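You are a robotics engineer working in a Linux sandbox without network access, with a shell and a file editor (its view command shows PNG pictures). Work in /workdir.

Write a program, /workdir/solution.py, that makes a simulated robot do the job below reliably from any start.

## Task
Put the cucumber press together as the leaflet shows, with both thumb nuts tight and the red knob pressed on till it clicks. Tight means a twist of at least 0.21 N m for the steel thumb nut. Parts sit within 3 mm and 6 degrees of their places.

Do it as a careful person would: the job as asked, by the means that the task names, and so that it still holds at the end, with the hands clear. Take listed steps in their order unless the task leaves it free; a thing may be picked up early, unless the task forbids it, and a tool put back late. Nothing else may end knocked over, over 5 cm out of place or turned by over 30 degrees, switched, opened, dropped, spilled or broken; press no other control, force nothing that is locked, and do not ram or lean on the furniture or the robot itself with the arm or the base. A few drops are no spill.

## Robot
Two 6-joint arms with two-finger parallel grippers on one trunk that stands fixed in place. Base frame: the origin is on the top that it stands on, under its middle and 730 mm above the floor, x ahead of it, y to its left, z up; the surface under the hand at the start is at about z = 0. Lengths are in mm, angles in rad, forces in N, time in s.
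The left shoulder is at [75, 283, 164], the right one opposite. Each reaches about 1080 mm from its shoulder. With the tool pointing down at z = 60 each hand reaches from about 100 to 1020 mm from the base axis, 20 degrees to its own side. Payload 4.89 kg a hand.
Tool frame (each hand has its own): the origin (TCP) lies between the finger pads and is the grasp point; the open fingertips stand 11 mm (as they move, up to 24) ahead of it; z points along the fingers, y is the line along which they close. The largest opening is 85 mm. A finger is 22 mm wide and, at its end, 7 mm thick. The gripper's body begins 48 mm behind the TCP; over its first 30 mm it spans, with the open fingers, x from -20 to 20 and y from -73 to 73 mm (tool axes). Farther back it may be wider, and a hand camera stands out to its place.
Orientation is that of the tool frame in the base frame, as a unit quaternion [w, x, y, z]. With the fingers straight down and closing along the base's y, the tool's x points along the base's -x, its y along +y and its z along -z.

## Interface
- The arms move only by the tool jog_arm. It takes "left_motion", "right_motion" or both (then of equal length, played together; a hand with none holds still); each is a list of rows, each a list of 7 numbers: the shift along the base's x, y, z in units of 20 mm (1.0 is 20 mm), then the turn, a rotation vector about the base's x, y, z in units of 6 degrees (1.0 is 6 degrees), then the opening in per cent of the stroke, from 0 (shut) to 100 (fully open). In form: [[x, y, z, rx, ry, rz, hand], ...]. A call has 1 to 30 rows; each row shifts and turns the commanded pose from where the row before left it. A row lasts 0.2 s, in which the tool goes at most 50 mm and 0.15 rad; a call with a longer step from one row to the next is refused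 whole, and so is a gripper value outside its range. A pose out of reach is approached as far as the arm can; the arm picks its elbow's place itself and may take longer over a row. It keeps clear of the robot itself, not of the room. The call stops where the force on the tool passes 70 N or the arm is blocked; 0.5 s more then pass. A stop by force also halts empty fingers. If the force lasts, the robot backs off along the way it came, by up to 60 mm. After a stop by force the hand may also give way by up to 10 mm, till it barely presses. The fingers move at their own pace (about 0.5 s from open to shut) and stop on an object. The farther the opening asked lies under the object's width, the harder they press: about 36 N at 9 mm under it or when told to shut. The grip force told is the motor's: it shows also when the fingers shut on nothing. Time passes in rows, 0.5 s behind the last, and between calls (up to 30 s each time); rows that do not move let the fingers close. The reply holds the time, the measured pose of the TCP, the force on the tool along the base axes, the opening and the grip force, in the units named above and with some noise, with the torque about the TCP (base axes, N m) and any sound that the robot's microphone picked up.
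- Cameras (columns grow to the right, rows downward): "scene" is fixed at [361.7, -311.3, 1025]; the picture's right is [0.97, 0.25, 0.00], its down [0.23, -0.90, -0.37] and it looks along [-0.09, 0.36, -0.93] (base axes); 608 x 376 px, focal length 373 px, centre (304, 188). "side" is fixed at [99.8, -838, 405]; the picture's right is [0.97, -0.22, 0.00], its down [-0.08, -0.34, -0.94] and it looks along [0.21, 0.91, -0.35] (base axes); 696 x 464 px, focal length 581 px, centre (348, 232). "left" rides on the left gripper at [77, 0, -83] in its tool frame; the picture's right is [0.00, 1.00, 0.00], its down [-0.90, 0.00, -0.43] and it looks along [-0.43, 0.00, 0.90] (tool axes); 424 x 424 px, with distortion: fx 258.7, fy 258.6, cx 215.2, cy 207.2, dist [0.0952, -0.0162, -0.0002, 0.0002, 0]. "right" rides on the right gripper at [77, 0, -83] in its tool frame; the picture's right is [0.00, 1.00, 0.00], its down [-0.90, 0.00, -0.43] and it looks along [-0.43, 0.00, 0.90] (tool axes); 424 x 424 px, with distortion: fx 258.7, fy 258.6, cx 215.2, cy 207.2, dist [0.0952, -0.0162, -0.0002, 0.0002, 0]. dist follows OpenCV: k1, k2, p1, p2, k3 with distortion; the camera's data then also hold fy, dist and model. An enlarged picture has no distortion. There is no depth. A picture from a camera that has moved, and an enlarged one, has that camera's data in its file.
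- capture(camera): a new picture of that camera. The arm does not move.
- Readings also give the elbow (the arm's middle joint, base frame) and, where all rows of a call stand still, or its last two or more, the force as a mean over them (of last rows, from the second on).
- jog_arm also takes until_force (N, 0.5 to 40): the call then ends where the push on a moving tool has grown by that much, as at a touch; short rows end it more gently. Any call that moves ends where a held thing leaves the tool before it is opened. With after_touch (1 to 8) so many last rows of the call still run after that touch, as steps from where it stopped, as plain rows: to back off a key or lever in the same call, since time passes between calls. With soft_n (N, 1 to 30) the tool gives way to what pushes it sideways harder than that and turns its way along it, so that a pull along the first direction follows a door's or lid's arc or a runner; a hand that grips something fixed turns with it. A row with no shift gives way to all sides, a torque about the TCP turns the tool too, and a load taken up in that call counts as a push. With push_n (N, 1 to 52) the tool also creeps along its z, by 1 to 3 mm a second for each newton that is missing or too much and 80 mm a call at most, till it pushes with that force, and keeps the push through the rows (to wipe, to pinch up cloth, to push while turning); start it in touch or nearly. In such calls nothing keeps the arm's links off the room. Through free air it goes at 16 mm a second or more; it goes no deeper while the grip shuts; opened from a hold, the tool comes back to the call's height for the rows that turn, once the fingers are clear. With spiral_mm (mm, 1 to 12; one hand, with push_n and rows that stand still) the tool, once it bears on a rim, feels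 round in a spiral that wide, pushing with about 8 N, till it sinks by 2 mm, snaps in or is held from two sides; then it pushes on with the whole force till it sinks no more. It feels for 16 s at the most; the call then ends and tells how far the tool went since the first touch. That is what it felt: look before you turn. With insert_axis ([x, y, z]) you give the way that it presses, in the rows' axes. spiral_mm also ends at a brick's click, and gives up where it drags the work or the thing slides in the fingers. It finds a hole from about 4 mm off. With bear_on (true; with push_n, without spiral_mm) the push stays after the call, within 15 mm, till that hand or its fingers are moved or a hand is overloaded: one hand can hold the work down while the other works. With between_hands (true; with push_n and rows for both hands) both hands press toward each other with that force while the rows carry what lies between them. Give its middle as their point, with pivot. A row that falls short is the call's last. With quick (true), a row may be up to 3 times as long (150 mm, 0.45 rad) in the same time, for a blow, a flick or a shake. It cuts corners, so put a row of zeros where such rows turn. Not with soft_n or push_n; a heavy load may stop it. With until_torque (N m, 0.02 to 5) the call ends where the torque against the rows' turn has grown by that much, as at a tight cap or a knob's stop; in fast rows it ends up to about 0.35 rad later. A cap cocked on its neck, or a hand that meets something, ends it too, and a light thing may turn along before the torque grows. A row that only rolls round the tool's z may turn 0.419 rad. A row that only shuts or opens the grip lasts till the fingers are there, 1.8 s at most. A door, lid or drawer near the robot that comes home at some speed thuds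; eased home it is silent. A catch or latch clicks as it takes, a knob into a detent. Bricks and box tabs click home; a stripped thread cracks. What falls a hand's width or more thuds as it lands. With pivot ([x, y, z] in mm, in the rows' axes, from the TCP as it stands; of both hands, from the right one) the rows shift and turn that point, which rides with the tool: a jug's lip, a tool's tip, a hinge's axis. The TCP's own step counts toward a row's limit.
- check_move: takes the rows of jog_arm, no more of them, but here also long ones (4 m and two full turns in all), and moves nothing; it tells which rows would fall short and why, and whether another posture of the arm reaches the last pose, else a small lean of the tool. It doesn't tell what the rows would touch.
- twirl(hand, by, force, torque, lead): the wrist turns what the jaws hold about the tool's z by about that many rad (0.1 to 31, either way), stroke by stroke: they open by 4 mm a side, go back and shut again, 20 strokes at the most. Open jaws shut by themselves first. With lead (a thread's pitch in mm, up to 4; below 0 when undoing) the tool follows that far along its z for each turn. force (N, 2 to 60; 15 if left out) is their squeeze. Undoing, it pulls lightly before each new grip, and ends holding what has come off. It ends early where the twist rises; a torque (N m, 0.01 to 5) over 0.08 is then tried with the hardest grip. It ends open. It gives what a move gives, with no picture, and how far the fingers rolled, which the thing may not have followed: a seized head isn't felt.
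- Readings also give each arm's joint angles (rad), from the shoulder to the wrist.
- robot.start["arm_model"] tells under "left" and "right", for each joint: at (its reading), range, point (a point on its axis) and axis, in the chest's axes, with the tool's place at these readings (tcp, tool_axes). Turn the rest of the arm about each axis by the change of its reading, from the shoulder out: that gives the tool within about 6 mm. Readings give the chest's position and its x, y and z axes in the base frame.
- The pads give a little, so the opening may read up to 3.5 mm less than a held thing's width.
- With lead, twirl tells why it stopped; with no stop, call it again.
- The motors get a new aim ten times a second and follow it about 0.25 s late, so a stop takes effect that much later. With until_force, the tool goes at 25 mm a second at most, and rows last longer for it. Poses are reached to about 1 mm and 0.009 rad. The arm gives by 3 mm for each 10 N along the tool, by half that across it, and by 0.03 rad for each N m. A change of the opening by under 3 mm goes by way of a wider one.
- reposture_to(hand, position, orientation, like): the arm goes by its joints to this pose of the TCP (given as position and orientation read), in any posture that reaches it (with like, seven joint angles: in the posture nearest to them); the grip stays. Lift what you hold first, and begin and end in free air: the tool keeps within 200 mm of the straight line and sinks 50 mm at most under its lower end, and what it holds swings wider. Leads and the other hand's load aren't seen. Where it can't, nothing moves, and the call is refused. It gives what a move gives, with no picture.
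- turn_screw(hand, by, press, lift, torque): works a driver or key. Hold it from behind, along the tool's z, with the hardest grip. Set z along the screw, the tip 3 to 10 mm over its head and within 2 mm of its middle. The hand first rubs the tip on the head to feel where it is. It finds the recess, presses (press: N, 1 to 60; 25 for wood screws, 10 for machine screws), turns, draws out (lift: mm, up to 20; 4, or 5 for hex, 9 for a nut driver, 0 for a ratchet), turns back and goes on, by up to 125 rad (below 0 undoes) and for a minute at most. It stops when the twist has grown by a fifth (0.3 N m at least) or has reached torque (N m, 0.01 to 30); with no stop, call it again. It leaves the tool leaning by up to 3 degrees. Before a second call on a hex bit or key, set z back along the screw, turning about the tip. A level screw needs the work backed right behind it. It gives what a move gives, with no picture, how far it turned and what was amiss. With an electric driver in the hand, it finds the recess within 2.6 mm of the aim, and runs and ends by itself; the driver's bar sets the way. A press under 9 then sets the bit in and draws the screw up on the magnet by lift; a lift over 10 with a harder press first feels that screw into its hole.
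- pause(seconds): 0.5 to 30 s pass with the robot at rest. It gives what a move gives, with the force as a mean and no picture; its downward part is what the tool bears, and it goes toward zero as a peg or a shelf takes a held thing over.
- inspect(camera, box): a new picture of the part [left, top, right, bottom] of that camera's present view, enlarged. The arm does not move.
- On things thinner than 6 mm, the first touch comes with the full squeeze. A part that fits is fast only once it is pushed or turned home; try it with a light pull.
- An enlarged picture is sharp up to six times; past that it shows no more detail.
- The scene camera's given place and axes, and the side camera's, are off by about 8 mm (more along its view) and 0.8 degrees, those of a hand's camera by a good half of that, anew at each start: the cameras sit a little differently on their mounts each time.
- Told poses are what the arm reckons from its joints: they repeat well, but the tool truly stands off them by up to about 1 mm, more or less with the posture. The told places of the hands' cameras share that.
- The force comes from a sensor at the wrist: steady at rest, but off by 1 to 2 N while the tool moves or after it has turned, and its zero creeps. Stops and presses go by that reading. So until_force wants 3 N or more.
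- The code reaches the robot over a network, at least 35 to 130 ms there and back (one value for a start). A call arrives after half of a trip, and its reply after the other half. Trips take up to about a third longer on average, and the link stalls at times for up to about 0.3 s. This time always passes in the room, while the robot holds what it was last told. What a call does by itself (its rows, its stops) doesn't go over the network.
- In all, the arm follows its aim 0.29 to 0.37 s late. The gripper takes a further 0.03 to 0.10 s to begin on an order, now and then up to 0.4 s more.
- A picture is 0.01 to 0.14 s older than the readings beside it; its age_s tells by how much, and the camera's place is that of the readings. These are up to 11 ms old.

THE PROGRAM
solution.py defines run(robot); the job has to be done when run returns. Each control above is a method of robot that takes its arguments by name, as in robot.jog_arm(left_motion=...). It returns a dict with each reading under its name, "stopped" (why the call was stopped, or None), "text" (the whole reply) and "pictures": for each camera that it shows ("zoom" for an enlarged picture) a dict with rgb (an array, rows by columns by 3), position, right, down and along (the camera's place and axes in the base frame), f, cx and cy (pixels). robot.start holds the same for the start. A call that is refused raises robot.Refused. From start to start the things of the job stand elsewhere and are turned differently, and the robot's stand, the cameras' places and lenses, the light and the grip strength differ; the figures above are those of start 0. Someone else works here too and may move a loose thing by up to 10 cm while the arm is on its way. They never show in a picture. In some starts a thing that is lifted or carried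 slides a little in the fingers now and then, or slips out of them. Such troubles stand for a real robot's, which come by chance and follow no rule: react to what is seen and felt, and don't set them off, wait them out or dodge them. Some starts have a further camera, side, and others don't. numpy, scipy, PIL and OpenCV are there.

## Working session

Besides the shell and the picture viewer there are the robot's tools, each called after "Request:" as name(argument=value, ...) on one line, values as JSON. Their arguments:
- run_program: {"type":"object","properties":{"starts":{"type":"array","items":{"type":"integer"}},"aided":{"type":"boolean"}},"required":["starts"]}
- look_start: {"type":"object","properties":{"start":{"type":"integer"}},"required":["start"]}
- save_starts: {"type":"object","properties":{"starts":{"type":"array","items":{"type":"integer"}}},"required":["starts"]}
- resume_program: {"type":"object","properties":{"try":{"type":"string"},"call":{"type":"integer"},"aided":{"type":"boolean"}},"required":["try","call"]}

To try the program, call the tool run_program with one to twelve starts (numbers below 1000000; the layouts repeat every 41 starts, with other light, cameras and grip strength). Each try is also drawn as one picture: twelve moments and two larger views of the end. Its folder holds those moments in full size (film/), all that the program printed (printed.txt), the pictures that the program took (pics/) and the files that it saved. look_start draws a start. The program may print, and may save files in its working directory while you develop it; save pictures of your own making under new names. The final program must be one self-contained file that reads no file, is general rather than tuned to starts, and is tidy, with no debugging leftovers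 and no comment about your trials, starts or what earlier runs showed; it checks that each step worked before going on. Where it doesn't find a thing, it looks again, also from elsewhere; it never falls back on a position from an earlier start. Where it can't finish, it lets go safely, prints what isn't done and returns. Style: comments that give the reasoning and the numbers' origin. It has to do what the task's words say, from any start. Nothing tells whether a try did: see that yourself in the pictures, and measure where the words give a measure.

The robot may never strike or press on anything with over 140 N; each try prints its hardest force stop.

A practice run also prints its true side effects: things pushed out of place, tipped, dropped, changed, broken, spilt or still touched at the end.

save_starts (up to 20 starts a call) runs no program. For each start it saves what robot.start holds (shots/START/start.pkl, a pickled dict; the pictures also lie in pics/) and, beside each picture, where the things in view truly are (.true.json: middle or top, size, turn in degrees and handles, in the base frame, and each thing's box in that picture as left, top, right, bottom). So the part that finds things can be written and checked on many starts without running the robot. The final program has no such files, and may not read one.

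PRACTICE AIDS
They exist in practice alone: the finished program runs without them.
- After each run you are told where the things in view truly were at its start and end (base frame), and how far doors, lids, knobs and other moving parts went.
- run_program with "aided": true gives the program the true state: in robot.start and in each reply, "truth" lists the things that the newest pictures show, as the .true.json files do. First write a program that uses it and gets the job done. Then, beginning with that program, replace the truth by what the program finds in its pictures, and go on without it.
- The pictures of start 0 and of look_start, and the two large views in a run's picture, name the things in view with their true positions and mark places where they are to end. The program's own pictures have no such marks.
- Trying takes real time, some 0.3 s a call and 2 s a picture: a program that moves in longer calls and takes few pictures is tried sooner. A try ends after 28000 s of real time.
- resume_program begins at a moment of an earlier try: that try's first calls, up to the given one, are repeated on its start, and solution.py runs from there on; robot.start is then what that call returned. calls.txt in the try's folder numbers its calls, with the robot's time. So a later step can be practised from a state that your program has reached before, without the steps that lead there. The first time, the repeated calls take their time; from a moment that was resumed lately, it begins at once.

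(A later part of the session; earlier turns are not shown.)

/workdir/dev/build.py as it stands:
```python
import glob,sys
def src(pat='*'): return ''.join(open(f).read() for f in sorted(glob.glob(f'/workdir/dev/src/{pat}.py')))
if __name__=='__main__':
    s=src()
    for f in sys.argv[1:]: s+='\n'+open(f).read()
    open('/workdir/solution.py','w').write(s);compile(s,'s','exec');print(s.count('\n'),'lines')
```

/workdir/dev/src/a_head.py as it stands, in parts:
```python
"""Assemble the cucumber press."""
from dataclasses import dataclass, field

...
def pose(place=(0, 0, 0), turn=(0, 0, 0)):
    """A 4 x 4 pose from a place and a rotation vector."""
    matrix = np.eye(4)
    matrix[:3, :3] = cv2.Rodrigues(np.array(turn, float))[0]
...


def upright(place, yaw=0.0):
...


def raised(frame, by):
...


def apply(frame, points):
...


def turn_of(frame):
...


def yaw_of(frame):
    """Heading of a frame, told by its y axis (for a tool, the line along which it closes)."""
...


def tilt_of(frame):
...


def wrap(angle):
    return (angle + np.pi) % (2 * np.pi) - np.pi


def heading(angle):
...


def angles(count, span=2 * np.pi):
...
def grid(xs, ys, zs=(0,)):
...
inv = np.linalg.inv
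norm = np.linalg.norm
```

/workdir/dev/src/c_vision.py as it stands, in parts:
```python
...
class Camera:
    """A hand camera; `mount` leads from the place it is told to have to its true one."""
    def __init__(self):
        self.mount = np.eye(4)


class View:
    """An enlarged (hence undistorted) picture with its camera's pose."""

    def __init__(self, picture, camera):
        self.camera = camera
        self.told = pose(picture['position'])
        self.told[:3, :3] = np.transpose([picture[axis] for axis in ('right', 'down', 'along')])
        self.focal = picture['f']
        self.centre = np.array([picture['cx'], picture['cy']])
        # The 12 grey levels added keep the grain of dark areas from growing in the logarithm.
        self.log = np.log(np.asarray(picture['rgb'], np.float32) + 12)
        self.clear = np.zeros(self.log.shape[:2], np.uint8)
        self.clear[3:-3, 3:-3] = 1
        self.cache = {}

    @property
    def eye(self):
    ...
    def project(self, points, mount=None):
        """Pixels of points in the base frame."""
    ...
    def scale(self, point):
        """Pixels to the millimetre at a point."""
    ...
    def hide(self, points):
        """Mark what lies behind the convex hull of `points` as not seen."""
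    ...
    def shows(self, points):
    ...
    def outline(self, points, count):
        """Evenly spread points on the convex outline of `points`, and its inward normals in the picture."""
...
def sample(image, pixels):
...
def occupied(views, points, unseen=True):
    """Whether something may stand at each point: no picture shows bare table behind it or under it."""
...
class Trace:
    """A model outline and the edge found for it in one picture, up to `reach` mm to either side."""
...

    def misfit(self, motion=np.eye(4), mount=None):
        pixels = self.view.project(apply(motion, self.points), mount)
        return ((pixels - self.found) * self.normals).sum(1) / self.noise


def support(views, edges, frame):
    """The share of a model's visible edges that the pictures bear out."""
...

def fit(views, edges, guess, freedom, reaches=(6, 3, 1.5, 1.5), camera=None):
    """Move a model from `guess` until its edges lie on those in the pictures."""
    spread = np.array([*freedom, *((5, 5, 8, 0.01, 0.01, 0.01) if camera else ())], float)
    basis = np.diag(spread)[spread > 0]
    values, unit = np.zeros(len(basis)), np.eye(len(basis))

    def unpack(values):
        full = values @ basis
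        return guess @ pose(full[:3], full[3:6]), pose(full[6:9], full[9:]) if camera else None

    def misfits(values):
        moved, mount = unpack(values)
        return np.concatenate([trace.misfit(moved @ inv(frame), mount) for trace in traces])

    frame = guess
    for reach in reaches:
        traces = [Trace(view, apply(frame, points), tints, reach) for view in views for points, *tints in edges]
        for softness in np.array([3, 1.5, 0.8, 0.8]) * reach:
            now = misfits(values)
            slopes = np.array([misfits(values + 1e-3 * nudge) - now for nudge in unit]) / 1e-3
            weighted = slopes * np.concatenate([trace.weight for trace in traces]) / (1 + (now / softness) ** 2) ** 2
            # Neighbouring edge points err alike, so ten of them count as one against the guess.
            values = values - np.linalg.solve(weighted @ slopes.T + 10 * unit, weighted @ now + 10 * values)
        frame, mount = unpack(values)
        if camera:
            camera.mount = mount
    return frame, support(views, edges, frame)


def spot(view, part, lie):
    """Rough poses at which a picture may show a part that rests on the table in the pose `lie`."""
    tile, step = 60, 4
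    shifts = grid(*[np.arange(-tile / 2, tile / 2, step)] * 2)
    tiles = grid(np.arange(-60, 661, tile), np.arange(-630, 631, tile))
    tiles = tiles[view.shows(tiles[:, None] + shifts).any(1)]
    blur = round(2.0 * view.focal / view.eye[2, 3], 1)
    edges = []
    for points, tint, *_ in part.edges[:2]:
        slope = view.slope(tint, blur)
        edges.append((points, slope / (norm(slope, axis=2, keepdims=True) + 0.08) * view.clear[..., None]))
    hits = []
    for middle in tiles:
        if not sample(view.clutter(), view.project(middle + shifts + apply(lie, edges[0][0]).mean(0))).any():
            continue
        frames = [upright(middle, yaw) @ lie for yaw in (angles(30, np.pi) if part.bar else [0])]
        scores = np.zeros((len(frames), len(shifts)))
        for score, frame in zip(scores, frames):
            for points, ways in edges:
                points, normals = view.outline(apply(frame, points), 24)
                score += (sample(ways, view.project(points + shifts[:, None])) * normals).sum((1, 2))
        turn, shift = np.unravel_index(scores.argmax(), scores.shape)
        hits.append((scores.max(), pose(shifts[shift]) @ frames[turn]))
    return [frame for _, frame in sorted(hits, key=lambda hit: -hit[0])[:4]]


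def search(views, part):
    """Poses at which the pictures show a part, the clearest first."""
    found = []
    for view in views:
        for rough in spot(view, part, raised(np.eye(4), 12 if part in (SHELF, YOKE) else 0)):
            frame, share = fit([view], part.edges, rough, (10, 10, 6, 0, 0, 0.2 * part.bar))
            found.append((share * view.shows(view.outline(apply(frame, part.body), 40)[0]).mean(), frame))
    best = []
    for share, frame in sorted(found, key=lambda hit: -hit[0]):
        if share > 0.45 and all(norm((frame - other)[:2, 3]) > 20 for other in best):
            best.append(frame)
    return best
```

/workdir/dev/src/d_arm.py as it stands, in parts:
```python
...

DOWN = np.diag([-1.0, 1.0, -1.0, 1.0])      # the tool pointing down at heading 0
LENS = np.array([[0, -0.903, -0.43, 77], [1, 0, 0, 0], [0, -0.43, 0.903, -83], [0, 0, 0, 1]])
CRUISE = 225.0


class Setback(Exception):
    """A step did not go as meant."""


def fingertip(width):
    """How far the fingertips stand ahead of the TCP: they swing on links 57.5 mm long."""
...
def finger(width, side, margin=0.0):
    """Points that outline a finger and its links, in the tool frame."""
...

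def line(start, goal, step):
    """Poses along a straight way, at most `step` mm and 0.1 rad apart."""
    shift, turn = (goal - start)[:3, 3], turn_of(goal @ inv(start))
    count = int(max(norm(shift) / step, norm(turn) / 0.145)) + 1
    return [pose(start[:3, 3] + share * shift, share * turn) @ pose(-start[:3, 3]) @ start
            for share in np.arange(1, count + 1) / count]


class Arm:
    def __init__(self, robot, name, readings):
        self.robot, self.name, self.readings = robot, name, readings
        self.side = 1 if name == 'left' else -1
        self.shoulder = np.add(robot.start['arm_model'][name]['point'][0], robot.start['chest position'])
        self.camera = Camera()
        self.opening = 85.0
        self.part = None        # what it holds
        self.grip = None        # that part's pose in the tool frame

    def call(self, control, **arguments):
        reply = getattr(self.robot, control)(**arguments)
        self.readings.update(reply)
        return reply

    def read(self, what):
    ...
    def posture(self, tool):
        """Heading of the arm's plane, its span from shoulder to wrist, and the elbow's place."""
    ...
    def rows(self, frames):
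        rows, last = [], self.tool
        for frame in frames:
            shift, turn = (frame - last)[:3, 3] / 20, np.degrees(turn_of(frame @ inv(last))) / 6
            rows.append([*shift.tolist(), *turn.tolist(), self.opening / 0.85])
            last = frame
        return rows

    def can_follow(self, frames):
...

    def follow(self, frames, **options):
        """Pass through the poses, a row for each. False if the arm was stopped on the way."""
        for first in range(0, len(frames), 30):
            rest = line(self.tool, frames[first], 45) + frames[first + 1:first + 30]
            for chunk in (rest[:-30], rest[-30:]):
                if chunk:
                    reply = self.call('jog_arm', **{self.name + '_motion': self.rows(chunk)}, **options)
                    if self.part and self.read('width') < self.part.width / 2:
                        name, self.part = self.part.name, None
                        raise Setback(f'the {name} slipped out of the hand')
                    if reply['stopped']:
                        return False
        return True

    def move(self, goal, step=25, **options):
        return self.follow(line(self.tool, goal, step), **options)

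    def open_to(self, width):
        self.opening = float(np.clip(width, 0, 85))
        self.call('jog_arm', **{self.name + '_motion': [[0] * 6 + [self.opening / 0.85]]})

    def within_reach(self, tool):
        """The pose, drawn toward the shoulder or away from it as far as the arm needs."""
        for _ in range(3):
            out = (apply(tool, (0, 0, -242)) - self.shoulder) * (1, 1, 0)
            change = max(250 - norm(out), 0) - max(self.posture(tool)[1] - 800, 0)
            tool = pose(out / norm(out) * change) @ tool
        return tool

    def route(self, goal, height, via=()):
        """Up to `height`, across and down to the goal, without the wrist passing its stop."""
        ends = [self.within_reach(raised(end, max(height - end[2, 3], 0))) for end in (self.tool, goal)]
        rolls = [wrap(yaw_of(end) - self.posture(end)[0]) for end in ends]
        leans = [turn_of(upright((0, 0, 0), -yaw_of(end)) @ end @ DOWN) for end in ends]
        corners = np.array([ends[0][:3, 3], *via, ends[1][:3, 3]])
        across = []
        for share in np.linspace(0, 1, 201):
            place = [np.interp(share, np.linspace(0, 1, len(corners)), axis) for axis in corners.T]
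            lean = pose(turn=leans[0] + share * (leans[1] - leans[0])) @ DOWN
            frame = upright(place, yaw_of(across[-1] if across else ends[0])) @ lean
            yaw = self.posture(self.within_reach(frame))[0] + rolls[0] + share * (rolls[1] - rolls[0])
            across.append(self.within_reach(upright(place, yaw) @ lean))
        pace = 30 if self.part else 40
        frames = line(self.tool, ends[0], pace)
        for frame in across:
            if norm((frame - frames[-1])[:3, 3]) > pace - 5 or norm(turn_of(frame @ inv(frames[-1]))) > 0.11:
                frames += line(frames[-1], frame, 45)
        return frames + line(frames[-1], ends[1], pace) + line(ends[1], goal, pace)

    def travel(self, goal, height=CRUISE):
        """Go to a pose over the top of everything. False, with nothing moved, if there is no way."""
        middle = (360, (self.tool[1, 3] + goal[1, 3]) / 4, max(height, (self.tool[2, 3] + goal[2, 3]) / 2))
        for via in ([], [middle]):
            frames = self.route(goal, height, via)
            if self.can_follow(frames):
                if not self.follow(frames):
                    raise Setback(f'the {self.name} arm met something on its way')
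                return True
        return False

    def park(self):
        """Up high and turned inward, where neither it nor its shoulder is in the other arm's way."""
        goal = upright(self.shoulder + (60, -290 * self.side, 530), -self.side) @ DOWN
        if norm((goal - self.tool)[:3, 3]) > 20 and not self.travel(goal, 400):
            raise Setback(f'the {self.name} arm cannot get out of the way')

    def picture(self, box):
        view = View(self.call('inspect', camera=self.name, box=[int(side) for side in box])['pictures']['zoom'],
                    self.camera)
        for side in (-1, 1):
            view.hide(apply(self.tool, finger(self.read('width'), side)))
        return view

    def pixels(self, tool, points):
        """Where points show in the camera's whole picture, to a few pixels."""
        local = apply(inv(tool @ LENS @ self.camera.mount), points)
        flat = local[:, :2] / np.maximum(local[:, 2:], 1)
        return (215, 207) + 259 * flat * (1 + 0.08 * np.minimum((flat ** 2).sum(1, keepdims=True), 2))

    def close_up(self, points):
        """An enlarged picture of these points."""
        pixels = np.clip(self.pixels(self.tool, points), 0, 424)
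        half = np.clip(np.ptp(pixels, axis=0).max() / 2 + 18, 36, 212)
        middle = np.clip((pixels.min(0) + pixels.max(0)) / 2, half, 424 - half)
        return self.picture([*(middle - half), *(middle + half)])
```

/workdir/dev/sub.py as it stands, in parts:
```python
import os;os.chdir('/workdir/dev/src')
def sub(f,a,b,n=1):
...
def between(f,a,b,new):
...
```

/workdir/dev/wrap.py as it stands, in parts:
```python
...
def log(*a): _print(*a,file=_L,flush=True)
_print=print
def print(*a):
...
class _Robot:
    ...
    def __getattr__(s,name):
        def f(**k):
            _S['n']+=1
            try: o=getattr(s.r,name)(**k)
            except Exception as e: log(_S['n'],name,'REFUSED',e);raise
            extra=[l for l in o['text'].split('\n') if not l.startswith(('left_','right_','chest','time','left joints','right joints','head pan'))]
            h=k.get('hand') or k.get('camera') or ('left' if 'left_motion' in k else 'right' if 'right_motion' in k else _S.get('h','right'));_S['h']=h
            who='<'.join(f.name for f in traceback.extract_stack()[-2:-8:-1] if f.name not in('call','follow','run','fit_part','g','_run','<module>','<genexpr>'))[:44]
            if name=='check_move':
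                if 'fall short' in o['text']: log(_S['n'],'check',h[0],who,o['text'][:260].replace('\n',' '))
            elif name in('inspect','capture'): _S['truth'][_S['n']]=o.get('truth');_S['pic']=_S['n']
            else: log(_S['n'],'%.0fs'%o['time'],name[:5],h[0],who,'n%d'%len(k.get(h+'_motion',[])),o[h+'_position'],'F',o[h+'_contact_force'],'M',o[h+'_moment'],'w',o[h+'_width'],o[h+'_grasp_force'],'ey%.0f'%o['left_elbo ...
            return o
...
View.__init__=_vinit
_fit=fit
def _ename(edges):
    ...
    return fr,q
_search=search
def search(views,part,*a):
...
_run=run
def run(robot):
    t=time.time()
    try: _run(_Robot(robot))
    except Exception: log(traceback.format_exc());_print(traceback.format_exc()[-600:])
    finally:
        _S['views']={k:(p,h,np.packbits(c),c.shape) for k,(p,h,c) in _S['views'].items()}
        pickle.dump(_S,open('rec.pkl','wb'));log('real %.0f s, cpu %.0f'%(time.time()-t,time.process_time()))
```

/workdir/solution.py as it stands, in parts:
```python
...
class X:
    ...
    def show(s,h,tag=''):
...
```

```bash
cd /workdir/dev && cp -r src src_v1 && cd src && cat > b_parts.py <<'E'
# ------------------------------------------------------------------- parts

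# A tint is a set of weights on log R, log G and log B, so that the strength and the colour of
# the light drop out of its steps. Each edge names tints of which one is higher inside than outside.
STEEL, NOT_STEEL = (-0.65, 0.0, 1.0), (0.65, 0.0, -1.0)
GREEN, RED = (-1.0, 1.0, 0.0), (1.0, -1.0, 0.0)
BRIGHT, DARK = (0.15, 0.2, 0.25), (-0.15, -0.2, -0.25)
YELLOW = (0.0, 1.1, -0.6)


def rings(*circles, x=0.0):
    """Points on level circles, each given as (radius, height)."""
    return np.concatenate([r * heading(angles(48)) + (x, 0, z) for r, z in circles])


def slab(length, width, *heights):
    return grid((-length / 2, length / 2), (-width / 2, width / 2), heights)


@dataclass(eq=False)
class Part:
    """A part in its own frame: z up from the middle of its foot, x along a bar."""
    name: str
    edges: list                 # each: points whose convex outline shows in a picture, then its tints
    body: np.ndarray            # points whose convex hull holds the part
    details: tuple = ()         # edges that show only from close by
    hue: tuple = (0.0, -0.1)    # log R/G and log B/G of its surface
    bar: bool = False           # oblong, so that its heading matters
    rest: float = 0             # height of its foot where it is laid out
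    width: float = 0            # where it is gripped
    tips: float = 0             # height of the fingertips over its foot in that grip
    seat: float = 0             # height of its foot once it is put on the press
    entry: float = 0            # height of its foot where it first can touch the press
    floor: float = 0            # how low the fingertips may go beside it there

    @property
    def height(self):
        return self.body[:, 2].max()

    @property
    def close_edges(self):
        """Its edges against any ground: before other steel, only the brightness steps."""
        return [(*edge, BRIGHT, DARK) for edge in (*self.edges, *self.details)]


# Sizes are those of the parts as measured in enlarged pictures. The posts stand 120 mm apart on
# a plate 12 mm thick; each has a collar up to 52, a column up to 129 and an M8 stud up to 153.
# The seats follow from stacking the parts on these. Each grip is as deep as the table allows,
# so that a part that slides by some millimetres is still held.
POSTS = (-60.0, 60.0)
STUDS = [(rings((3.2, 153), x=x), STEEL, BRIGHT, DARK) for x in POSTS]
PIN = [(rings((3.2, 94)), STEEL, BRIGHT, DARK)]
PLATE = np.concatenate([slab(170, 106, 2, 10), slab(166, 110, 2, 10), slab(167, 107, 0, 12)])
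DOME = rings((18, 0), (21, 6), (21, 14), (18, 21), (10, 25), (3, 26))
LEAD = 1.25         # pitch of an M8 thread
NUT_HOME = 139.0    # the top of the yoke

BASE = Part('base', [(PLATE, GREEN)], PLATE, hue=(-0.3, -0.2), bar=True)
CUP = Part('juice cup', [(rings((26, 0), (28, 2), (28, 25.5)), YELLOW)], rings((28, 0), (28, 26)),
           hue=(0.25, -1.0), width=56, tips=7, seat=12, entry=18, floor=20)
SHELF = Part('shelf', [(slab(152, 56, 6), STEEL), (rings((18.5, 6)), NOT_STEEL, DARK),
                       *[(rings((7.75, 6), x=x), NOT_STEEL, DARK) for x in POSTS]], slab(152, 56, 0, 6),
             bar=True, rest=12, width=56, tips=-7, seat=52, entry=153, floor=47)
STRAINER = Part('strainer', [(rings((29, 16), (29, 26)), STEEL), (rings((24, 32)), STEEL)],
                rings((8, 0), (29, 16), (29, 32)), width=58, tips=14, seat=42, entry=58, floor=59)
BARREL = Part('barrel', [(rings((28.7, 60)), STEEL), (rings((26, 58.5)), DARK)],
              rings((29, 0), (29, 60)), width=58, tips=30, seat=68, entry=74)
PLUNGER = Part('plunger', [(rings((25.5, 2), (25.5, 14)), STEEL)], rings((25.5, 0), (25.5, 14), (7, 94)),
               PIN, width=14, tips=57, seat=74, entry=128, floor=129)
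YOKE = Part('yoke', [(slab(152, 34, 0, 10), GREEN)], slab(152, 34, 0, 10),
            [(rings((radius, 10), x=x), RED) for x, radius in ((-60, 4.75), (0, 7.6), (60, 4.75))],
            hue=(-0.3, -0.2), bar=True, rest=12, width=34, tips=-3, seat=129, entry=168, floor=129)
NUT = Part('thumb nut', [(rings((13.7, 16)), STEEL), (rings((4.3, 16)), DARK)],
           rings((10, 0), (15, 5), (15, 16)), width=30, tips=3, seat=147, entry=153)
KNOB = Part('knob', [(DOME, RED)], DOME, hue=(1.05, -0.1), width=42, tips=3, seat=157, entry=168)


E
python3 - <<'E'
import sys;sys.path.insert(0,'/workdir/dev')
from sub import *
f='c_vision.py'
sub(f,'''        self.mount = np.eye(4)

''','''        self.mount = np.eye(4)

    def calibrate(self, sights, mark):
        """Choose the mount with which the lines of sight to a mark all meet at the mark's height.

        `sights` are pairs of a view and the mark's pixel in it. Returns by how far each still misses.
        """
        def misses(values):
            mount, place = pose(values[:3], values[3:6] / 500), mark + (*values[6:], 0)
            return np.array([(view.project(place, mount) - pixel) / view.scale(mark) for view, pixel in sights])

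        # A mount is off by some 5 mm and 0.01 rad, a line of sight by 0.3 mm.
        values = least_squares(lambda values: np.append(misses(values) / 0.3, values[:6] / 5),
                               np.zeros(8), loss='soft_l1', f_scale=2).x
        self.mount = pose(values[:3], values[3:6] / 500)
        return norm(misses(values), axis=1)

''')
sub(f,'''    def misfit(self, motion=np.eye(4), mount=None):
        pixels = self.view.project(apply(motion, self.points), mount)
''','''    def misfit(self, motion=np.eye(4)):
        pixels = self.view.project(apply(motion, self.points))
''')
between(f,'def fit(views','def spot(','''def fit(views, edges, guess, freedom, reaches=(6, 3, 1.5, 1.5)):
    """Move a model from `guess` until its edges lie on those in the pictures.

    `freedom` tells by how much the guess may be off, along and about its own axes.
    Returns the pose and its support.
    """
    basis = np.diag(freedom)[np.array(freedom) > 0]
    values, unit = np.zeros(len(basis)), np.eye(len(basis))

    def moved(values):
        return guess @ pose(*np.split(values @ basis, 2))

    def misfits(values):
        motion = moved(values) @ inv(frame)
        return np.concatenate([trace.misfit(motion) for trace in traces])

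    frame = guess
    for reach in reaches:
        traces = [Trace(view, apply(frame, points), tints, reach) for view in views for points, *tints in edges]
        weights = np.concatenate([trace.weight for trace in traces])
        for softness in np.array([3, 1.5, 0.8, 0.8]) * reach:
            now = misfits(values)
            slopes = np.array([misfits(values + 1e-3 * nudge) - now for nudge in unit]) / 1e-3
            weighted = slopes * weights / (1 + (now / softness) ** 2) ** 2
            # Neighbouring edge points err alike, so ten of them count as one against the guess.
            values = values - np.linalg.solve(weighted @ slopes.T + 10 * unit, weighted @ now + 10 * values)
        frame = moved(values)
    return frame, support(views, edges, frame)


def best_fit(views, edges, guesses, freedom):
    """Fit from several guesses. The first is the likeliest, so another has to do clearly better."""
    fits = [fit(views, edges, guess, freedom, (3, 1.5, 1)) for guess in guesses]
    best = max(fits, key=lambda result: result[1])
    return best if best[1] > fits[0][1] + 0.08 else fits[0]


''')
s=open(f).read();i=s.index('def search(')
open(f,'w').write(s[:i]+'''def search(views, part):
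    """Poses at which the pictures show a part on the table, the clearest first."""
    found = []
    for view in views:
        for rough in spot(view, part, pose((0, 0, part.rest))):
            frame, share = fit([view], part.edges, rough, (10, 10, 6, 0, 0, 0.2 * part.bar))
            rim = view.outline(apply(frame, part.edges[0][0]), 40)[0]
            colour = sample(view.log, view.project(0.7 * rim + 0.3 * rim.mean(0)))
            hue = np.median(colour[:, ::2] - colour[:, 1:2], 0)
            share *= view.shows(rim).mean()
            # Glare and colour cast shift a hue by up to 0.3.
            if share > 0.45 and norm(hue - part.hue) < 0.45:
                # Seen from one place the height is vague: bring it down along the line of sight.
                sight = rim.mean(0) - view.eye[:3, 3]
                found.append((share, pose(sight * (part.rest - frame[2, 3]) / sight[2]) @ frame))

    def near(one, other):
        return norm((one - other)[:2, 3]) < 20

    # A real thing shows at the same place from everywhere; a drawing on the leaflet does not.
    scores = [share + 0.1 * min(sum(near(frame, other) for _, other in found), 2) for share, frame in found]
    best = []
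    for index in np.argsort(scores)[::-1]:
        if not any(near(found[index][1], other) for other in best):
            best.append(found[index][1])
    return best


''')
E
cat /workdir/dev/sub.py; grep -n "def spot" c_vision.py
```

```text
import os;os.chdir('/workdir/dev/src')
def sub(f,a,b,n=1):
    s=open(f).read();assert a in s,a;open(f,'w').write(s.replace(a,b) if n==0 else s.replace(a,b,n))
def between(f,a,b,new):
    s=open(f).read();i=s.index(a);j=s.index(b,i+1) if b else len(s);open(f,'w').write(s[:i]+new+s[j:])
183:def spot(view, part, lie):
```

```bash
cd /workdir/dev/src && python3 - <<'E'
import sys;sys.path.insert(0,'/workdir/dev')
from sub import *
f='a_head.py'
sub(f,'from dataclasses import dataclass, field','from dataclasses import dataclass')
sub(f,'def wrap(angle)','''def blend(start, goal, share):
    """The pose at a share of the straight way from one pose to another."""
    place = start[:3, 3]
    return pose(place + share * (goal[:3, 3] - place), share * turn_of(goal @ inv(start))) @ pose(-place) @ start


def wrap(angle)''')
f='d_arm.py'
between(f,'DOWN =','class Setback','''DOWN = np.diag([-1.0, 1.0, -1.0, 1.0])      # the tool pointing down at heading 0
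LENS = np.array([[0, -0.903, -0.43, 77], [1, 0, 0, 0], [0, -0.43, 0.903, -83], [0, 0, 0, 1]])   # in the tool frame
CRUISE = 225.0      # a TCP height at which the fingers clear the finished press, 183 mm high
ALOFT = 295.0       # one at which they clear the leaflet too, 265 mm high


''')
between(f,'def line(','class Arm','''def line(start, goal, step):
    """Poses along a straight way, at most `step` mm and just under a row's 0.15 rad apart."""
    count = int(max(norm((goal - start)[:3, 3]) / step, norm(turn_of(goal @ inv(start))) / 0.145)) + 1
    return [blend(start, goal, share) for share in np.arange(1, count + 1) / count]


def helix(start, by, sink=0.0):
    """Poses along a roll about the tool's axis, at most 0.4 rad apart; a positive roll tightens."""
    shares = np.linspace(0, 1, int(abs(by) / 0.4) + 2)[1:]
    return [start @ upright((0, 0, share * sink), share * by) for share in shares]


''')
sub(f,'''        self.opening = 85.0
''','''        self.aim = self.tool    # the commanded pose, from which rows count
        self.opening = 85.0
        self.clicked = False    # whether a click has been heard since this was last reset
''')
sub(f,'''        self.readings.update(reply)
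''','''        self.readings.update(reply)
        self.clicked |= any(sound in reply['text'].partition('heard')[2] for sound in ('snap', 'click'))
''')
sub(f,'rows, last = [], self.tool','rows, last = [], self.aim')
between(f,'    def follow(','    def within_reach','''    def follow(self, frames, **options):
        """Pass through the poses, a row for each. False if the arm was stopped on the way."""
        for first in range(0, len(frames), 30):
            start, chunk = self.aim, frames[first:first + 30]
            reply = self.call('jog_arm', **{self.name + '_motion': self.rows(chunk)}, **options)
            self.aim = chunk[-1]
            if "row's line" in reply['text']:
                # A touch leaves the command on its line, as far along as the tool got.
                way = (self.aim - start)[:3, 3]
                self.aim = blend(start, self.aim, np.clip((self.tool - start)[:3, 3] @ way / (way @ way + 1e-6), 0, 1))
            elif reply['stopped'] or 'out of reach' in reply['text']:
                self.aim = self.tool
            if self.part and self.read('width') < self.part.width / 2:
                name, self.part = self.part.name, None
                raise Setback(f'the {name} slipped out of the hand')
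            if reply['stopped']:
                return False
        return True

    def move(self, goal, step=25, **options):
        return self.follow(line(self.aim, goal, step), **options)

    def open_to(self, width):
        self.opening = float(np.clip(width, 0, 85))
        self.call('jog_arm', **{self.name + '_motion': [[0] * 6 + [self.opening / 0.85]]})

''')
sub(f,'for end in (self.tool, goal)]','for end in (self.aim, goal)]')
sub(f,'frames = line(self.tool, ends[0], pace)','frames = line(self.aim, ends[0], pace)')
sub(f,'''                if not self.follow(frames):
                    raise Setback(f'the {self.name} arm met something on its way')
''','''                # A row at rest lets the arm settle, so that a picture agrees with the readings.
                if not self.follow(frames + [goal]):
                    raise Setback(f'the {self.name} arm met something on its way')
                # Stops leave the command a little off where it is thought to be. The readings show
                # that, but they also wander by half a millimetre, so they count only in part.
                self.aim = blend(goal, self.tool, 0.4)
''')
E
cat > e_job.py <<'E'
# --------------------------------------------------------------------- job

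TIGHT = 0.21                    # N m, as the task asks
WIDE = (40, 0, 390, 350)        # the part of a hand camera's picture that the gripper leaves free


def on_table(part):
    """The freedom of a part that stands on the table."""
    return 10, 10, 0, 0, 0, 0.2 * part.bar


class Job:
    def __init__(self, robot):
        readings = dict(robot.start)
        self.arms = [Arm(robot, name, readings) for name in ('right', 'left')]
        self.overview = []      # pictures that together show the whole table
        self.base = None        # pose of the press's base
        self.bias = None        # by how much the fit of the held part is off in its close-up

    # ---- looking

    def use(self, arm):
        """Make room for an arm."""
        for other in self.arms:
            if other is not arm:
                other.park()

    def survey(self, shift=0.0):
        """Picture the table from three places, each `shift` mm off the usual one."""
        arm = self.arms[0]
        self.use(arm)
        arm.opening = 85.0
        self.overview = []
        for x, y, yaw in ((340, -250, -1.57), (300, 0, 1.57), (300, 290, 1.57)):
            if arm.travel(arm.within_reach(upright((x + shift, y + shift / 2, 410), yaw) @ DOWN), 400):
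                self.overview += [arm.picture(box) for box in ((0, 0, 260, 260), (164, 0, 424, 260))]

    def look_pose(self, arm, spot, yaw, height):
        """The easiest pose at this heading with the camera about straight over a spot."""
        over = upright((*spot[:2], height), yaw) @ pose((LENS[0, 3], 0, 0)) @ DOWN
        away = (over[:3, 3] - arm.shoulder) * (1, 1, 0)
        options = [arm.within_reach(pose(away / norm(away) * by) @ over) for by in (0, 30, 60, 90)]
        costs = [arm.strain(tool) + norm((tool - over)[:2, 3]) / 25 for tool in options]
        return min(costs), options[np.argmin(costs)]

    def look_over(self, arm, spot, yaw, height=CRUISE):
        """Bring the camera over a spot, as near to that heading as it can go."""
        options = [self.look_pose(arm, spot, yaw + turn, height) for turn in angles(16)]
        for cost, tool in sorted(options, key=lambda option: option[0] + 2 * abs(wrap(yaw_of(option[1]) - yaw))):
            if cost < 100 and arm.travel(tool, max(height, CRUISE)):
                return
        raise Setback(f'the {arm.name} camera cannot get over {np.round(spot[:2])}')

    def loose(self, views, part):
        """Sightings of a part that is not on the press."""
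        return [frame for frame in search(views, part)
                if part is BASE or (abs(apply(inv(self.base), frame[:3, 3]))[:2] > (85, 55)).any()]

    def locate(self, arm, part, frame, freedom):
        """A part's pose from a close-up; if it is not where it was thought, from a look round. Else None."""
        for looked_round in (False, True):
            view = arm.close_up(apply(frame, part.body))
            seen, share = fit([view], part.edges, frame, freedom, (10, 5, 2.5, 1.5, 1.5))
            if share > 0.6:
                return seen
            others = [] if looked_round else self.loose([arm.picture(WIDE)], part)
            if not others:
                return None
            frame = min(others, key=lambda other: norm((other - frame)[:2, 3]))

    def calibrate(self, arm):
        """Learn how a camera sits on its hand, from looks at one round part from all sides.

        Looks from opposite headings at two heights tell the sideways offset from the tilt;
        slanting looks give the offset along the view and the roll about it.
        """
        self.use(arm)
        arm.opening = 85.0
        easy = arm.shoulder[:2] + (300, -380 * arm.side)
        marks = [(part, frame) for part in (CUP, BARREL, NUT) for frame in self.loose(self.overview, part)[:1]]
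        for part, frame in sorted(marks, key=lambda mark: norm(mark[1][:2, 3] - easy)):
            middle, sights = part.edges[0][0].mean(0), []
            for roll, height, ahead, aside in (
                    (-1.57, 400, 0, 0), (-1.57, 190, 0, 0), (-1.57, ALOFT, 260, 0), (0, ALOFT, 60, 190),
                    (0, ALOFT, 60, -190), (1.57, ALOFT, 260, 0), (1.57, 190, 0, 0), (1.57, 400, 0, 0)):
                yaw = arm.posture(frame @ DOWN)[0] + roll
                try:
                    self.look_over(arm, apply(upright(frame[:3, 3], yaw), (-ahead, aside, 0)), yaw, height)
                except Setback:
                    continue
                view = arm.close_up(apply(frame, 1.3 * part.body))
                for rough in search([view], part)[:1]:
                    seen, _ = fit([view], part.edges, rough, (10, 10, 10, 0, 0, 0), (4, 2, 1, 1))
                    sights.append((view, view.project(apply(seen, middle))))
                if not sights:
                    break
            if len(sights) >= 6 and np.sort(arm.camera.calibrate(sights, apply(frame, middle)))[-2] < 1.5:
                return
        raise Setback(f'the {arm.name} camera could not be calibrated')

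    # ---- picking up

    def risk(self, tool, opening, close=None):
        """A cost for the things that the hand may meet in this pose. A close view overrules the overview."""
        cost = 0.0
        for margin, weight in ((2, 1.0), (8, 0.2), (16, 0.07)):
            camera = grid((62, 80, 95 + margin), (-12 - margin, 12 + margin), (-80,))
            points = apply(tool, np.concatenate([finger(opening, -1, margin), finger(opening, 1, margin), camera]))
            taken = occupied(self.overview, points)
            if close:
                taken = occupied([close], points, taken)
            # Most things are under 35 mm high; the press is not, and its posts are too thin to show.
            in_press = (abs(apply(inv(self.base), points)) < (80, 32, 185)).all(1)
            cost += weight * (taken * np.where(points[:, 2] < 35, 1, 0.15) + 3 * in_press).sum()
        return cost

    def grasps(self, arm, part, frame, close=None):
        """Tool poses in which an arm may grip a part where it lies, with their costs, the best first."""
        options = []
        for yaw in yaw_of(frame) + angles(2) if part.bar else angles(24):
            # Leaning the tool reaches farther, but the part has then to be set down and gripped anew.
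            for lean in (0, -0.15, 0.15, -0.3, 0.3):
                tips = frame[:3, 3] + (0, 0, part.tips + 8 * abs(lean))
                tool = upright(tips, yaw) @ pose(turn=(0, lean, 0)) @ pose((0, 0, fingertip(part.width))) @ DOWN
                cost = max(arm.strain(tool), arm.strain(raised(tool, 50))) + (6 + 10 * abs(lean) if lean else 0)
                if cost < 100:
                    cost += self.risk(tool, part.width + 16, close) + 0.1 * abs(wrap(yaw - yaw_of(arm.aim)))
                    options.append((cost, tool))
        return sorted(options, key=lambda option: option[0])

    def examine(self, part, frame):
        """Look down on a supposed part. Returns its pose, an arm and its grip on it, or None."""
        arms = list(self.arms)
        for _ in range(4):
            plans = [(*option, arm) for arm in arms for option in self.grasps(arm, part, frame)[:1]]
            if not plans:
                break
            _, tool, arm = min(plans, key=lambda plan: plan[0])
            self.use(arm)
            arm.opening = 85.0
            self.look_over(arm, frame[:3, 3], yaw_of(tool), ALOFT)
            before, frame = frame, self.locate(arm, part, frame, on_table(part))
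            if frame is None:
                break
            if norm((frame - before)[:2, 3]) < 25:
                for _, tool in self.grasps(arm, part, frame, arm.picture(WIDE))[:24]:
                    if arm.can_follow(arm.route(tool, CRUISE)):
                        return frame, arm, tool
                arms.remove(arm)
        return None

    def pick(self, part):
        """Find a part and lift it; returns the arm that holds it."""
        found = next(filter(None, (self.examine(part, rough) for rough in self.loose(self.overview, part)[:3])), None)
        if not found:
            raise Setback(f'the {part.name} was not found within reach')
        frame, arm, tool = found
        arm.opening = part.width + 16
        clearance = part.height - part.tips + 12
        if not arm.travel(raised(tool, clearance)):
            raise Setback(f'the {part.name} is out of reach')
        seen, share = fit([arm.close_up(apply(frame, part.body))], part.edges, frame, on_table(part))
        if share < 0.4 or norm((seen - frame)[:2, 3]) > 3:
            raise Setback(f'the {part.name} has been moved')
        self.grab(arm, part, frame, tool)
        for view in self.overview:
            view.hide(apply(frame, part.body))
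        arm.move(raised(tool, clearance), 10)
        return arm

    def grab(self, arm, part, frame, tool):
        """Lower the open fingers round a part and shut them."""
        if not (arm.move(raised(tool, 5), 4, until_force=6) and arm.move(tool, 2, until_force=6)):
            if arm.tool[2, 3] > tool[2, 3] + 4:
                raise Setback(f'the fingers met something beside the {part.name}')
            arm.move(raised(arm.aim, 1.5))
        arm.open_to(part.width + 4)
        grip = inv(arm.tool) @ frame
        arm.open_to(0)
        if abs(arm.read('width') - part.width) > 4:
            arm.open_to(part.width + 16)
            raise Setback(f'the {part.name} is not between the fingers')
        # The fingers centre the part between them and square it with their pads.
        arm.grip = pose(grip[:3, 3] * (1, 0, 1), (0, np.arctan2(grip[0, 2], grip[2, 2]), 0))
        # Here its pose is known, so this close-up shows by how much such a fit is off.
        frame = arm.tool @ arm.grip
        seen, _ = fit([arm.close_up(apply(frame, part.body))], part.close_edges, frame, self.SLIDE, (3, 1.5, 1, 1))
        arm.part, self.bias = part, inv(frame) @ seen

    SLIDE = (1, 0.5, 5, 0.01, 0.05, 0.01)       # a held part slides along the pads and pitches between them

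    def gauge(self, arm):
        """Measure anew how the held part sits in the fingers; returns its pose."""
        part, frame = arm.part, arm.tool @ arm.grip
        view = arm.close_up(apply(frame, np.concatenate([part.body, part.body - (0, 0, 6)])), held=True)
        pitches = (0, -0.08, 0.08, -0.16, 0.16) if part.bar else (0,)
        guesses = [raised(frame, -drop) @ pose(turn=(0, pitch, 0)) @ self.bias
                   for drop in (0, -4, 4, 8, 12) for pitch in pitches]
        seen, share = best_fit([view], part.close_edges, guesses, self.SLIDE)
        seen = seen @ inv(self.bias)
        # Under 1.2 mm, a change is rather the fit's noise than a slide.
        if share > 0.45 and norm(apply(seen, part.body) - apply(frame, part.body), axis=1).max() > 1.2:
            grip = inv(arm.tool) @ seen
            arm.grip = pose(grip[:3, 3] * (1, 0, 1), (0, np.arctan2(grip[0, 2], grip[2, 2]), 0))
        return arm.tool @ arm.grip

    def let_go(self, arm):
        part, arm.part = arm.part, None
        arm.open_to(part.width + 12)
        arm.move(raised(arm.aim, part.height - part.tips + 10), 12)

    def carry_height(self, arm):
        """A TCP height at which the held part clears the press by 25 mm."""
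        return max(CRUISE, 195 + arm.grip[2, 3])

    def set_down(self, arm):
        """Stand the held part on a free spot that is easy to reach."""
        spots = grid(np.arange(200, 461, 20), np.arange(-200, 261, 20))
        around = np.concatenate([rings((radius, 0)) for radius in range(10, 131, 10)])
        room = np.where(occupied(self.overview, spots[:, None] + around), norm(around, axis=1), 140).min(1)
        costs = [self.arms[0].strain(upright(spot + (0, 0, 30)) @ DOWN) for spot in spots] - room / 20
        for spot in spots[np.argsort(costs)[:40]]:
            frame = min((upright(spot, yaw) for yaw in angles(8)),
                        key=lambda frame: arm.strain(raised(frame, 195) @ inv(arm.grip)))
            if (arm.strain(raised(frame, 195) @ inv(arm.grip)) < 3
                    and arm.travel(raised(frame, 40) @ inv(arm.grip), self.carry_height(arm))):
                self.gauge(arm)
                arm.move(raised(frame, 30) @ inv(arm.grip), 5)
                if arm.move(raised(frame, 14) @ inv(arm.grip), 5, until_force=5):
                    arm.move(raised(frame, -4) @ inv(arm.grip), 1.5, until_force=5)
                    return self.let_go(arm)
        raise Setback(f'there is no room to set the {arm.part.name} down')

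    # ---- putting together

    def sight_seat(self, arm, x, yaw):
        """Where the held part is to sit, from a fresh look straight down on what it goes onto."""
        part, height = arm.part, self.carry_height(arm)
        if part.bar:
            # Held crosswise and off to the side, a bar leaves both studs in view.
            yaw = min(yaw - np.pi / 2, yaw + np.pi / 2,
                      key=lambda yaw: self.look_pose(arm, self.base[:3, 3], yaw, ALOFT)[0])
            height = ALOFT
        for _ in range(3):
            self.look_over(arm, apply(self.base, (x, 0, 0)) + 25 * part.bar * heading(yaw), yaw, height)
            before, base = self.base, self.locate(arm, BASE, self.base, on_table(BASE))
            if base is None:
                raise Setback('the base is not where it was')
            # The base looks the same from both ends; keep the posts' names.
            self.base = base @ upright((0, 0, 0), np.pi * (base[:3, 0] @ before[:3, 0] < 0))
            if norm((self.base - before)[:2, 3]) < 15:
                break
        under = {STRAINER: SHELF, BARREL: STRAINER, PLUNGER: BARREL, KNOB: PLUNGER}.get(part)
        frame = self.base
        if under:
            edges, frame = PIN if part is KNOB else under.close_edges[:2], raised(frame, under.seat)
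            view = arm.close_up(apply(frame, rings((30, under.height)) if under.bar else edges[0][0]))
            seen, share = fit([view], edges, frame, (2, 2, 0.5, 0, 0, 0), (3, 1.5, 1))
        else:
            edges = [STUDS[POSTS.index(x)]] if part is NUT else STUDS
            views = [arm.close_up(apply(frame, edge[0])) for edge in edges]
            seen, share = fit(views, edges, frame, (1, 1, 0.5, 0, 0, 0.01 * part.bar), (1.5, 1, 1))
        frame = seen if share > 0.5 and part is not CUP else frame
        return upright((*apply(frame, (x, 0, 0))[:2], part.seat), yaw_of(frame))

    def place(self, arm, x):
        """Carry the held part to the press and put it on. False if it had to be set down for a new grip."""
        part = arm.part
        # At 0.7 rad to the line of the posts, neither the knuckles nor the camera meet them.
        turns = angles(2) if part.bar else np.array((-0.7, 0.7, np.pi - 0.7, np.pi + 0.7))

        def tool(turn):
            return self.base @ upright((x, 0, part.seat), turn) @ inv(arm.grip)

        def strain(turn):
            look = self.look_pose(arm, tool(turn)[:3, 3], yaw_of(tool(turn)), self.carry_height(arm))[0]
            return max(arm.strain(tool(turn)), arm.strain(raised(tool(turn), 195 - part.seat))) + 0.3 * min(look, 5)

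        turn = next((turn for turn in sorted(turns, key=strain) if strain(turn) < (4 if arm.side > 0 else 100)
                     and arm.way(tool(turn), self.carry_height(arm))), None)
        if turn is None or tilt_of(DOWN @ arm.grip) > 0.1:
            self.set_down(arm)
            return False
        seat = self.sight_seat(arm, x, yaw_of(self.base) + turn) @ upright((0, 0, 0), turn)
        if not arm.travel(raised(seat, part.entry - part.seat + 22) @ inv(arm.grip), self.carry_height(arm)):
            raise Setback('the press is out of reach')
        self.insert(arm, seat)
        self.let_go(arm)
        return True

    def insert(self, arm, seat):
        """Lower the held part onto its seat. Where it stands up on something, feel round for the way in."""
        part = arm.part
        arm.clicked = False
        above = self.gauge(arm)[2, 3] - part.seat
        # The fits leave 0.5 to 0.75 mm of play and have chamfers, hence steps of 1.2 mm.
        for offset in [(0, 0, 0), (0, 0, 0), *(1.2 * heading(angles(6))), *(2.4 * heading(angles(10)))]:
            home = pose(offset) @ seat @ inv(arm.grip)
            # Where the fingertips would land first, the part drops the last few millimetres by itself.
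            lowest = max(part.floor + fingertip(part.width) - home[2, 3], -3)
            arm.move(raised(home, above), 2, until_force=8)
            if arm.move(raised(home, min(above, max(lowest, 0) + 8)), 3, until_force=8):
                arm.move(raised(home, lowest), 1.5, until_force=8)
            above = self.gauge(arm)[2, 3] - part.seat
            if above < max(lowest, 0) + (6 if part is KNOB else 2):
                return
            arm.move(raised(arm.aim, 5), 2.5, until_force=10)
            above = self.gauge(arm)[2, 3] - part.seat
        arm.move(raised(arm.aim, part.entry - part.seat - above + 10), 3, until_force=10)
        raise Setback(f'the {part.name} does not go home')

    def seated(self, arm, part, x):
        """The pose of a part on the press, from a slanting look and one from above; None unless it is home."""
        seat, yaw, views = self.base @ pose((x, 0, part.seat)), yaw_of(arm.aim), []
        edges = PIN if part is PLUNGER else part.close_edges
        arm.opening = 85.0
        for aside in (110, 0):
            self.look_over(arm, seat[:3, 3] - aside * heading(yaw), yaw)
            views.append(arm.close_up(apply(seat, edges[0][0])))
        # A nut may be anywhere on its thread.
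        drops = (0, 4, 8) if part is NUT else (0, -5, -10)
        frame, share = best_fit(views, edges, [raised(seat, -drop) for drop in drops],
                                (3, 3, 5, 0.03, 0.03, 0.03 * part.bar) if part is not PLUNGER else (3, 3, 5, 0, 0, 0))
        off = (frame - seat)[:3, 3]
        if share > 0.5 and norm(off[:2]) < 4 and off[2] < (6 if part is KNOB else 3) and tilt_of(frame) < 0.1:
            return frame
        return None

    def reach_over(self, tool):
        """Bring an arm to an upright pose at whatever heading suits it; returns the arm."""
        for arm in self.arms:
            self.use(arm)
            for roll in (0, -0.8, 0.8, -1.6, 1.6):
                goal = upright(tool[:3, 3], arm.posture(tool)[0] + roll) @ DOWN
                if arm.strain(goal) < 10 and arm.travel(goal):
                    return arm
        raise Setback('the press is out of reach')

    def tighten(self, nut):
        """Run a nut down its stud and tighten it."""
        reach = NUT.tips + fingertip(NUT.width)
        arm = self.reach_over(upright(nut[:3, 3] + (0, 0, reach + 25)) @ DOWN)
        arm.opening = NUT.width + 10
        middle = upright(nut[:3, 3] + (0, 0, reach), yaw_of(arm.aim)) @ DOWN
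        if not arm.move(middle, 4, until_force=6):
            raise Setback('the fingers met something beside the thumb nut')
        back, ahead = (next((by for by in (2.4, 1.8, 1.2, 0.6) if arm.can_follow(helix(middle, way * (by + 0.1)))), 0)
                       for way in (-1, 1))
        stroke = back + ahead
        if stroke < 1.2:
            raise Setback('there is no room to turn the thumb nut')
        foot, sink, twists = nut[2, 3], LEAD * stroke / (2 * np.pi), 0
        before = np.inf
        # The 8 mm of thread take 40 rad; it may take another turn to catch.
        for _ in range(int(50 / stroke) + 8):
            arm.follow(helix(arm.aim, wrap(yaw_of(arm.aim) - yaw_of(middle)) - back))
            arm.move(raised(middle, foot - nut[2, 3]) @ upright((0, 0, 0), -back), 3)
            guess = raised(nut, foot - nut[2, 3])
            seen, share = fit([arm.close_up(apply(guess, NUT.body))], NUT.close_edges, guess, (0.3, 0.3, 3, 0, 0, 0))
            if share < 0.4:
                raise Setback('the thumb nut is not on its stud')
            foot = max(seen[2, 3], NUT_HOME)
            if before - seen[2, 3] > 0.3 * sink:
                # So light a grip slips on the nut once it bears, and cannot spin the press.
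                arm.open_to(NUT.width - 3)
                arm.follow(helix(arm.aim, stroke, min(sink, foot - NUT_HOME)))
                arm.open_to(NUT.width + 10)
            elif self.twist(arm) >= TIGHT:
                arm.move(raised(arm.aim, 30), 12)
                if foot > NUT_HOME + 2.5:
                    raise Setback('the thumb nut binds before it is down')
                return
            before = seen[2, 3]
        raise Setback('the thumb nut does not get tight')

    def twist(self, arm):
        """Turn the nut between the open fingers with the hardest grip; returns the twist that it stood."""
        # The sensor's zero shifts as the wrist rolls, so take it at both ends of the turn.
        step, count = 0.04, 29
        start = arm.aim
        arm.follow(helix(start, step * count))
        last = arm.read('moment')[2]
        arm.follow(helix(arm.aim, -step * count))
        zeros = np.linspace(arm.read('moment')[2], last, count + 1)[1:]
        arm.open_to(0)
        # The pads pass on most as they climb the nut's knurls, which come every 0.52 rad; the turn
        # covers two of them. The readings chatter by 0.06 N m, so three are taken together. From
        # about 0.35 N m on the press would turn on the table, so 0.28 is enough.
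        twists, best = [], 0.0
        for zero in zeros:
            arm.follow(helix(arm.aim, step))
            twists.append(arm.read('moment')[2] - zero)
            best = max(best, sum(twists[-3:]) / 3)
            if best > 0.28:
                break
        arm.open_to(NUT.width + 10)
        return best

    def press_knob(self, knob):
        """Push the knob down with the shut fingertips, unless it has clicked already."""
        if any(arm.clicked for arm in self.arms):
            return
        tool = upright((*knob[:2, 3], KNOB.seat + KNOB.height + fingertip(0))) @ DOWN
        arm = self.reach_over(raised(tool, 25))
        arm.open_to(0)
        top = arm.aim
        for force in (15, 30, 40):
            arm.move(raised(top, -45), 1.5, until_force=force)
            arm.move(top, 8)
            if arm.clicked:
                return
        raise Setback('the knob has not clicked')

    def recover(self):
        """After a setback: hands empty and up."""
        for arm in self.arms:
            if arm.part:
                self.set_down(arm)
            if arm.aim[2, 3] < CRUISE:
                arm.move(arm.within_reach(raised(arm.aim, CRUISE - arm.aim[2, 3])))

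    def fit_part(self, part, x=0.0):
        """One step of the leaflet, tried anew from a fresh look at the table until it has worked."""
        arm = None
        for attempt in range(7):
            try:
                frame = None
                if attempt:
                    self.survey(40.0 * (attempt % 3 - 1))
                    frame = self.seated(self.arms[0], part, x)
                if frame is None:
                    arm = self.pick(part)
                    if not self.place(arm, x):
                        continue
                    frame = self.seated(arm, part, x)
                    if frame is None:
                        raise Setback(f'the {part.name} does not sit right')
                if part is NUT:
                    self.tighten(upright(frame[:3, 3]))
                elif part is KNOB:
                    self.press_knob(frame)
                return
            except Setback as setback:
                print(f'Setback: {setback}.')
                self.recover()
        raise Setback(f'the {part.name} is not in place')

    def begin(self):
        for arm in self.arms:
            arm.move(raised(arm.aim, 420 - arm.aim[2, 3]), 40)
        for arm in sorted(self.arms, key=lambda arm: arm.side * arm.aim[1, 3]):
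            if arm.side < 0:
                arm.travel(upright((380, -300, 420)) @ DOWN, 420)
            else:
                arm.travel(upright((420, 280, 450)) @ DOWN, 420)
        self.survey()
        self.base = search(self.overview, BASE)[0]
        for arm in self.arms:
            self.calibrate(arm)
        self.base = search(self.overview, BASE)[0]

    def run(self):
        self.begin()
        for part in (CUP, SHELF, STRAINER, BARREL, PLUNGER, YOKE):
            self.fit_part(part)
        for x in POSTS:
            self.fit_part(NUT, x)
        self.fit_part(KNOB)


def run(robot):
    try:
        Job(robot).run()
    except Setback as setback:
        print('Not done:', setback)
E
python3 - <<'E'
import sys;sys.path.insert(0,'/workdir/dev')
from sub import *
f='d_arm.py'
between(f,'    def travel(','    def park(','''    def way(self, goal, height):
        """A route to a pose that the arm can follow, straight or by the middle of the table; else None."""
        middle = (360, (self.aim[1, 3] + goal[1, 3]) / 4, max(height, (self.aim[2, 3] + goal[2, 3]) / 2))
        return next(filter(self.can_follow, (self.route(goal, height, via) for via in ([], [middle]))), None)

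    def travel(self, goal, height=CRUISE):
        """Go to a pose over the top of everything. False, with nothing moved, if there is no way."""
        frames = self.way(goal, height)
        if not frames:
            return False
        # A row at rest lets the arm settle, so that a picture agrees with the readings.
        if not self.follow(frames + [goal]):
            raise Setback(f'the {self.name} arm met something on its way')
        # Stops leave the command a little off where it is thought to be. The readings show
        # that, but they also wander by half a millimetre, so they count only in part.
        self.aim = blend(goal, self.tool, 0.4)
        return True

''')
between(f,'    def picture(','    def pixels(','''    def picture(self, box, held=False):
        """An enlarged picture, without the fingers; without the held part too, unless it is of that."""
        reply = self.call('inspect', camera=self.name, box=[int(side) for side in box])
        view = View(reply['pictures']['zoom'], self.camera)
        for side in (-1, 1):
            view.hide(apply(self.tool, finger(self.read('width'), side)))
        if self.part and not held:
            view.hide(apply(self.tool @ self.grip, self.part.body))
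        return view

''')
sub(f,'def close_up(self, points):','def close_up(self, points, held=False):')
sub(f,'*(middle + half)])','*(middle + half)], held)')
E
cd /workdir/dev && python3 - <<'E'
s=open('wrap.py').read()
i=s.index('_fit=fit');j=s.index('_search=search')
s=s[:i]+'''_fit=fit;_best=best_fit
def _ename(edges):
    for k,v in globals().items():
        if isinstance(v,Part) and v.edges[0][0] is edges[0][0]: return k
    return 'PIN' if edges[0][0] is PIN[0][0] else 'STUDS'
def _logfit(who,views,edges,guess,freedom,fr,q):
    d=inv(guess)@fr;T=_S['truth'].get(views[-1].n);e='';nm=_ename(edges)
    if T:
        key={'STRAINER':'funnel','PIN':'plunger','STUDS':'press base','BASE':'press base'}.get(nm,nm.lower())
        T=[t for t in T if t['name'].endswith(key)]
        if T: t=min(T,key=lambda t:norm(fr[:2,3]-t['centre'][:2]));hh={'PIN':94,'STUDS':153,'BASE':153}.get(nm) or globals()[nm].height;e='ERR %s tilt %s/%.1f'%((apply(fr,(0,0,hh/2))-t['centre']).round(1),t['tilt'],np.degrees(tilt_of(fr)))
    log('   FIT',who,nm,[v.n for v in views],'q%.2f'%q,fr[:3,3].round(1),'d',d[:3,3].round(1),np.degrees(turn_of(d)).round(1),e)
    _S['fits'].append(dict(who=who,name=nm,views=[v.n for v in views],guess=guess,frame=fr,q=q,mount=views[0].camera.mount,freedom=freedom,edges=edges))
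def fit(views,edges,guess,freedom,*a,**k):
    fr,q=_fit(views,edges,guess,freedom,*a,**k);who=sys._getframe(1).f_code.co_name
    if who not in('search','best_fit','<listcomp>'): _logfit(who,views,edges,guess,freedom,fr,q)
    return fr,q
def best_fit(views,edges,guesses,freedom):
    fr,q=_best(views,edges,guesses,freedom);_logfit(sys._getframe(1).f_code.co_name,views,edges,guesses[0],freedom,fr,q);return fr,q
_cal=Camera.calibrate
def _calib(s,*a):
    r=_cal(s,*a);log('   MOUNT',s.mount[:3,3],np.degrees(turn_of(s.mount)),'miss',r);return r
Camera.calibrate=_calib
_tw=Job.twist
def twist(s,arm):
    _S['quiet']=[];r=_tw(s,arm);log('   TWIST %.2f'%r,_S.pop('quiet'));return r
Job.twist=twist
'''+s[j:]
s=s.replace("            else: log(_S['n'],'%.0fs'","            elif 'quiet' in _S: _S['quiet'].append(round(o[h+'_moment'][2]*100))\n            else: log(_S['n'],'%.0fs'")
s=s.replace("_print(traceback.format_exc()[-600:])","_print(traceback.format_exc()[-200:] if 'dev abort' not in traceback.format_exc()[-30:] else 'abort')")
s=s.replace("    try: _run(_Robot(robot))","    try: _run(_Robot(robot));_print('END')")
open('wrap.py','w').write(s)
E
echo "_MAXP=3" > p3.py; cd /workdir; python3 dev/build.py dev/wrap.py dev/p3.py; python3 -m pyflakes solution.py 2>&1 | head
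```

```text
1125 lines
python3.13: No module named pyflakes
```

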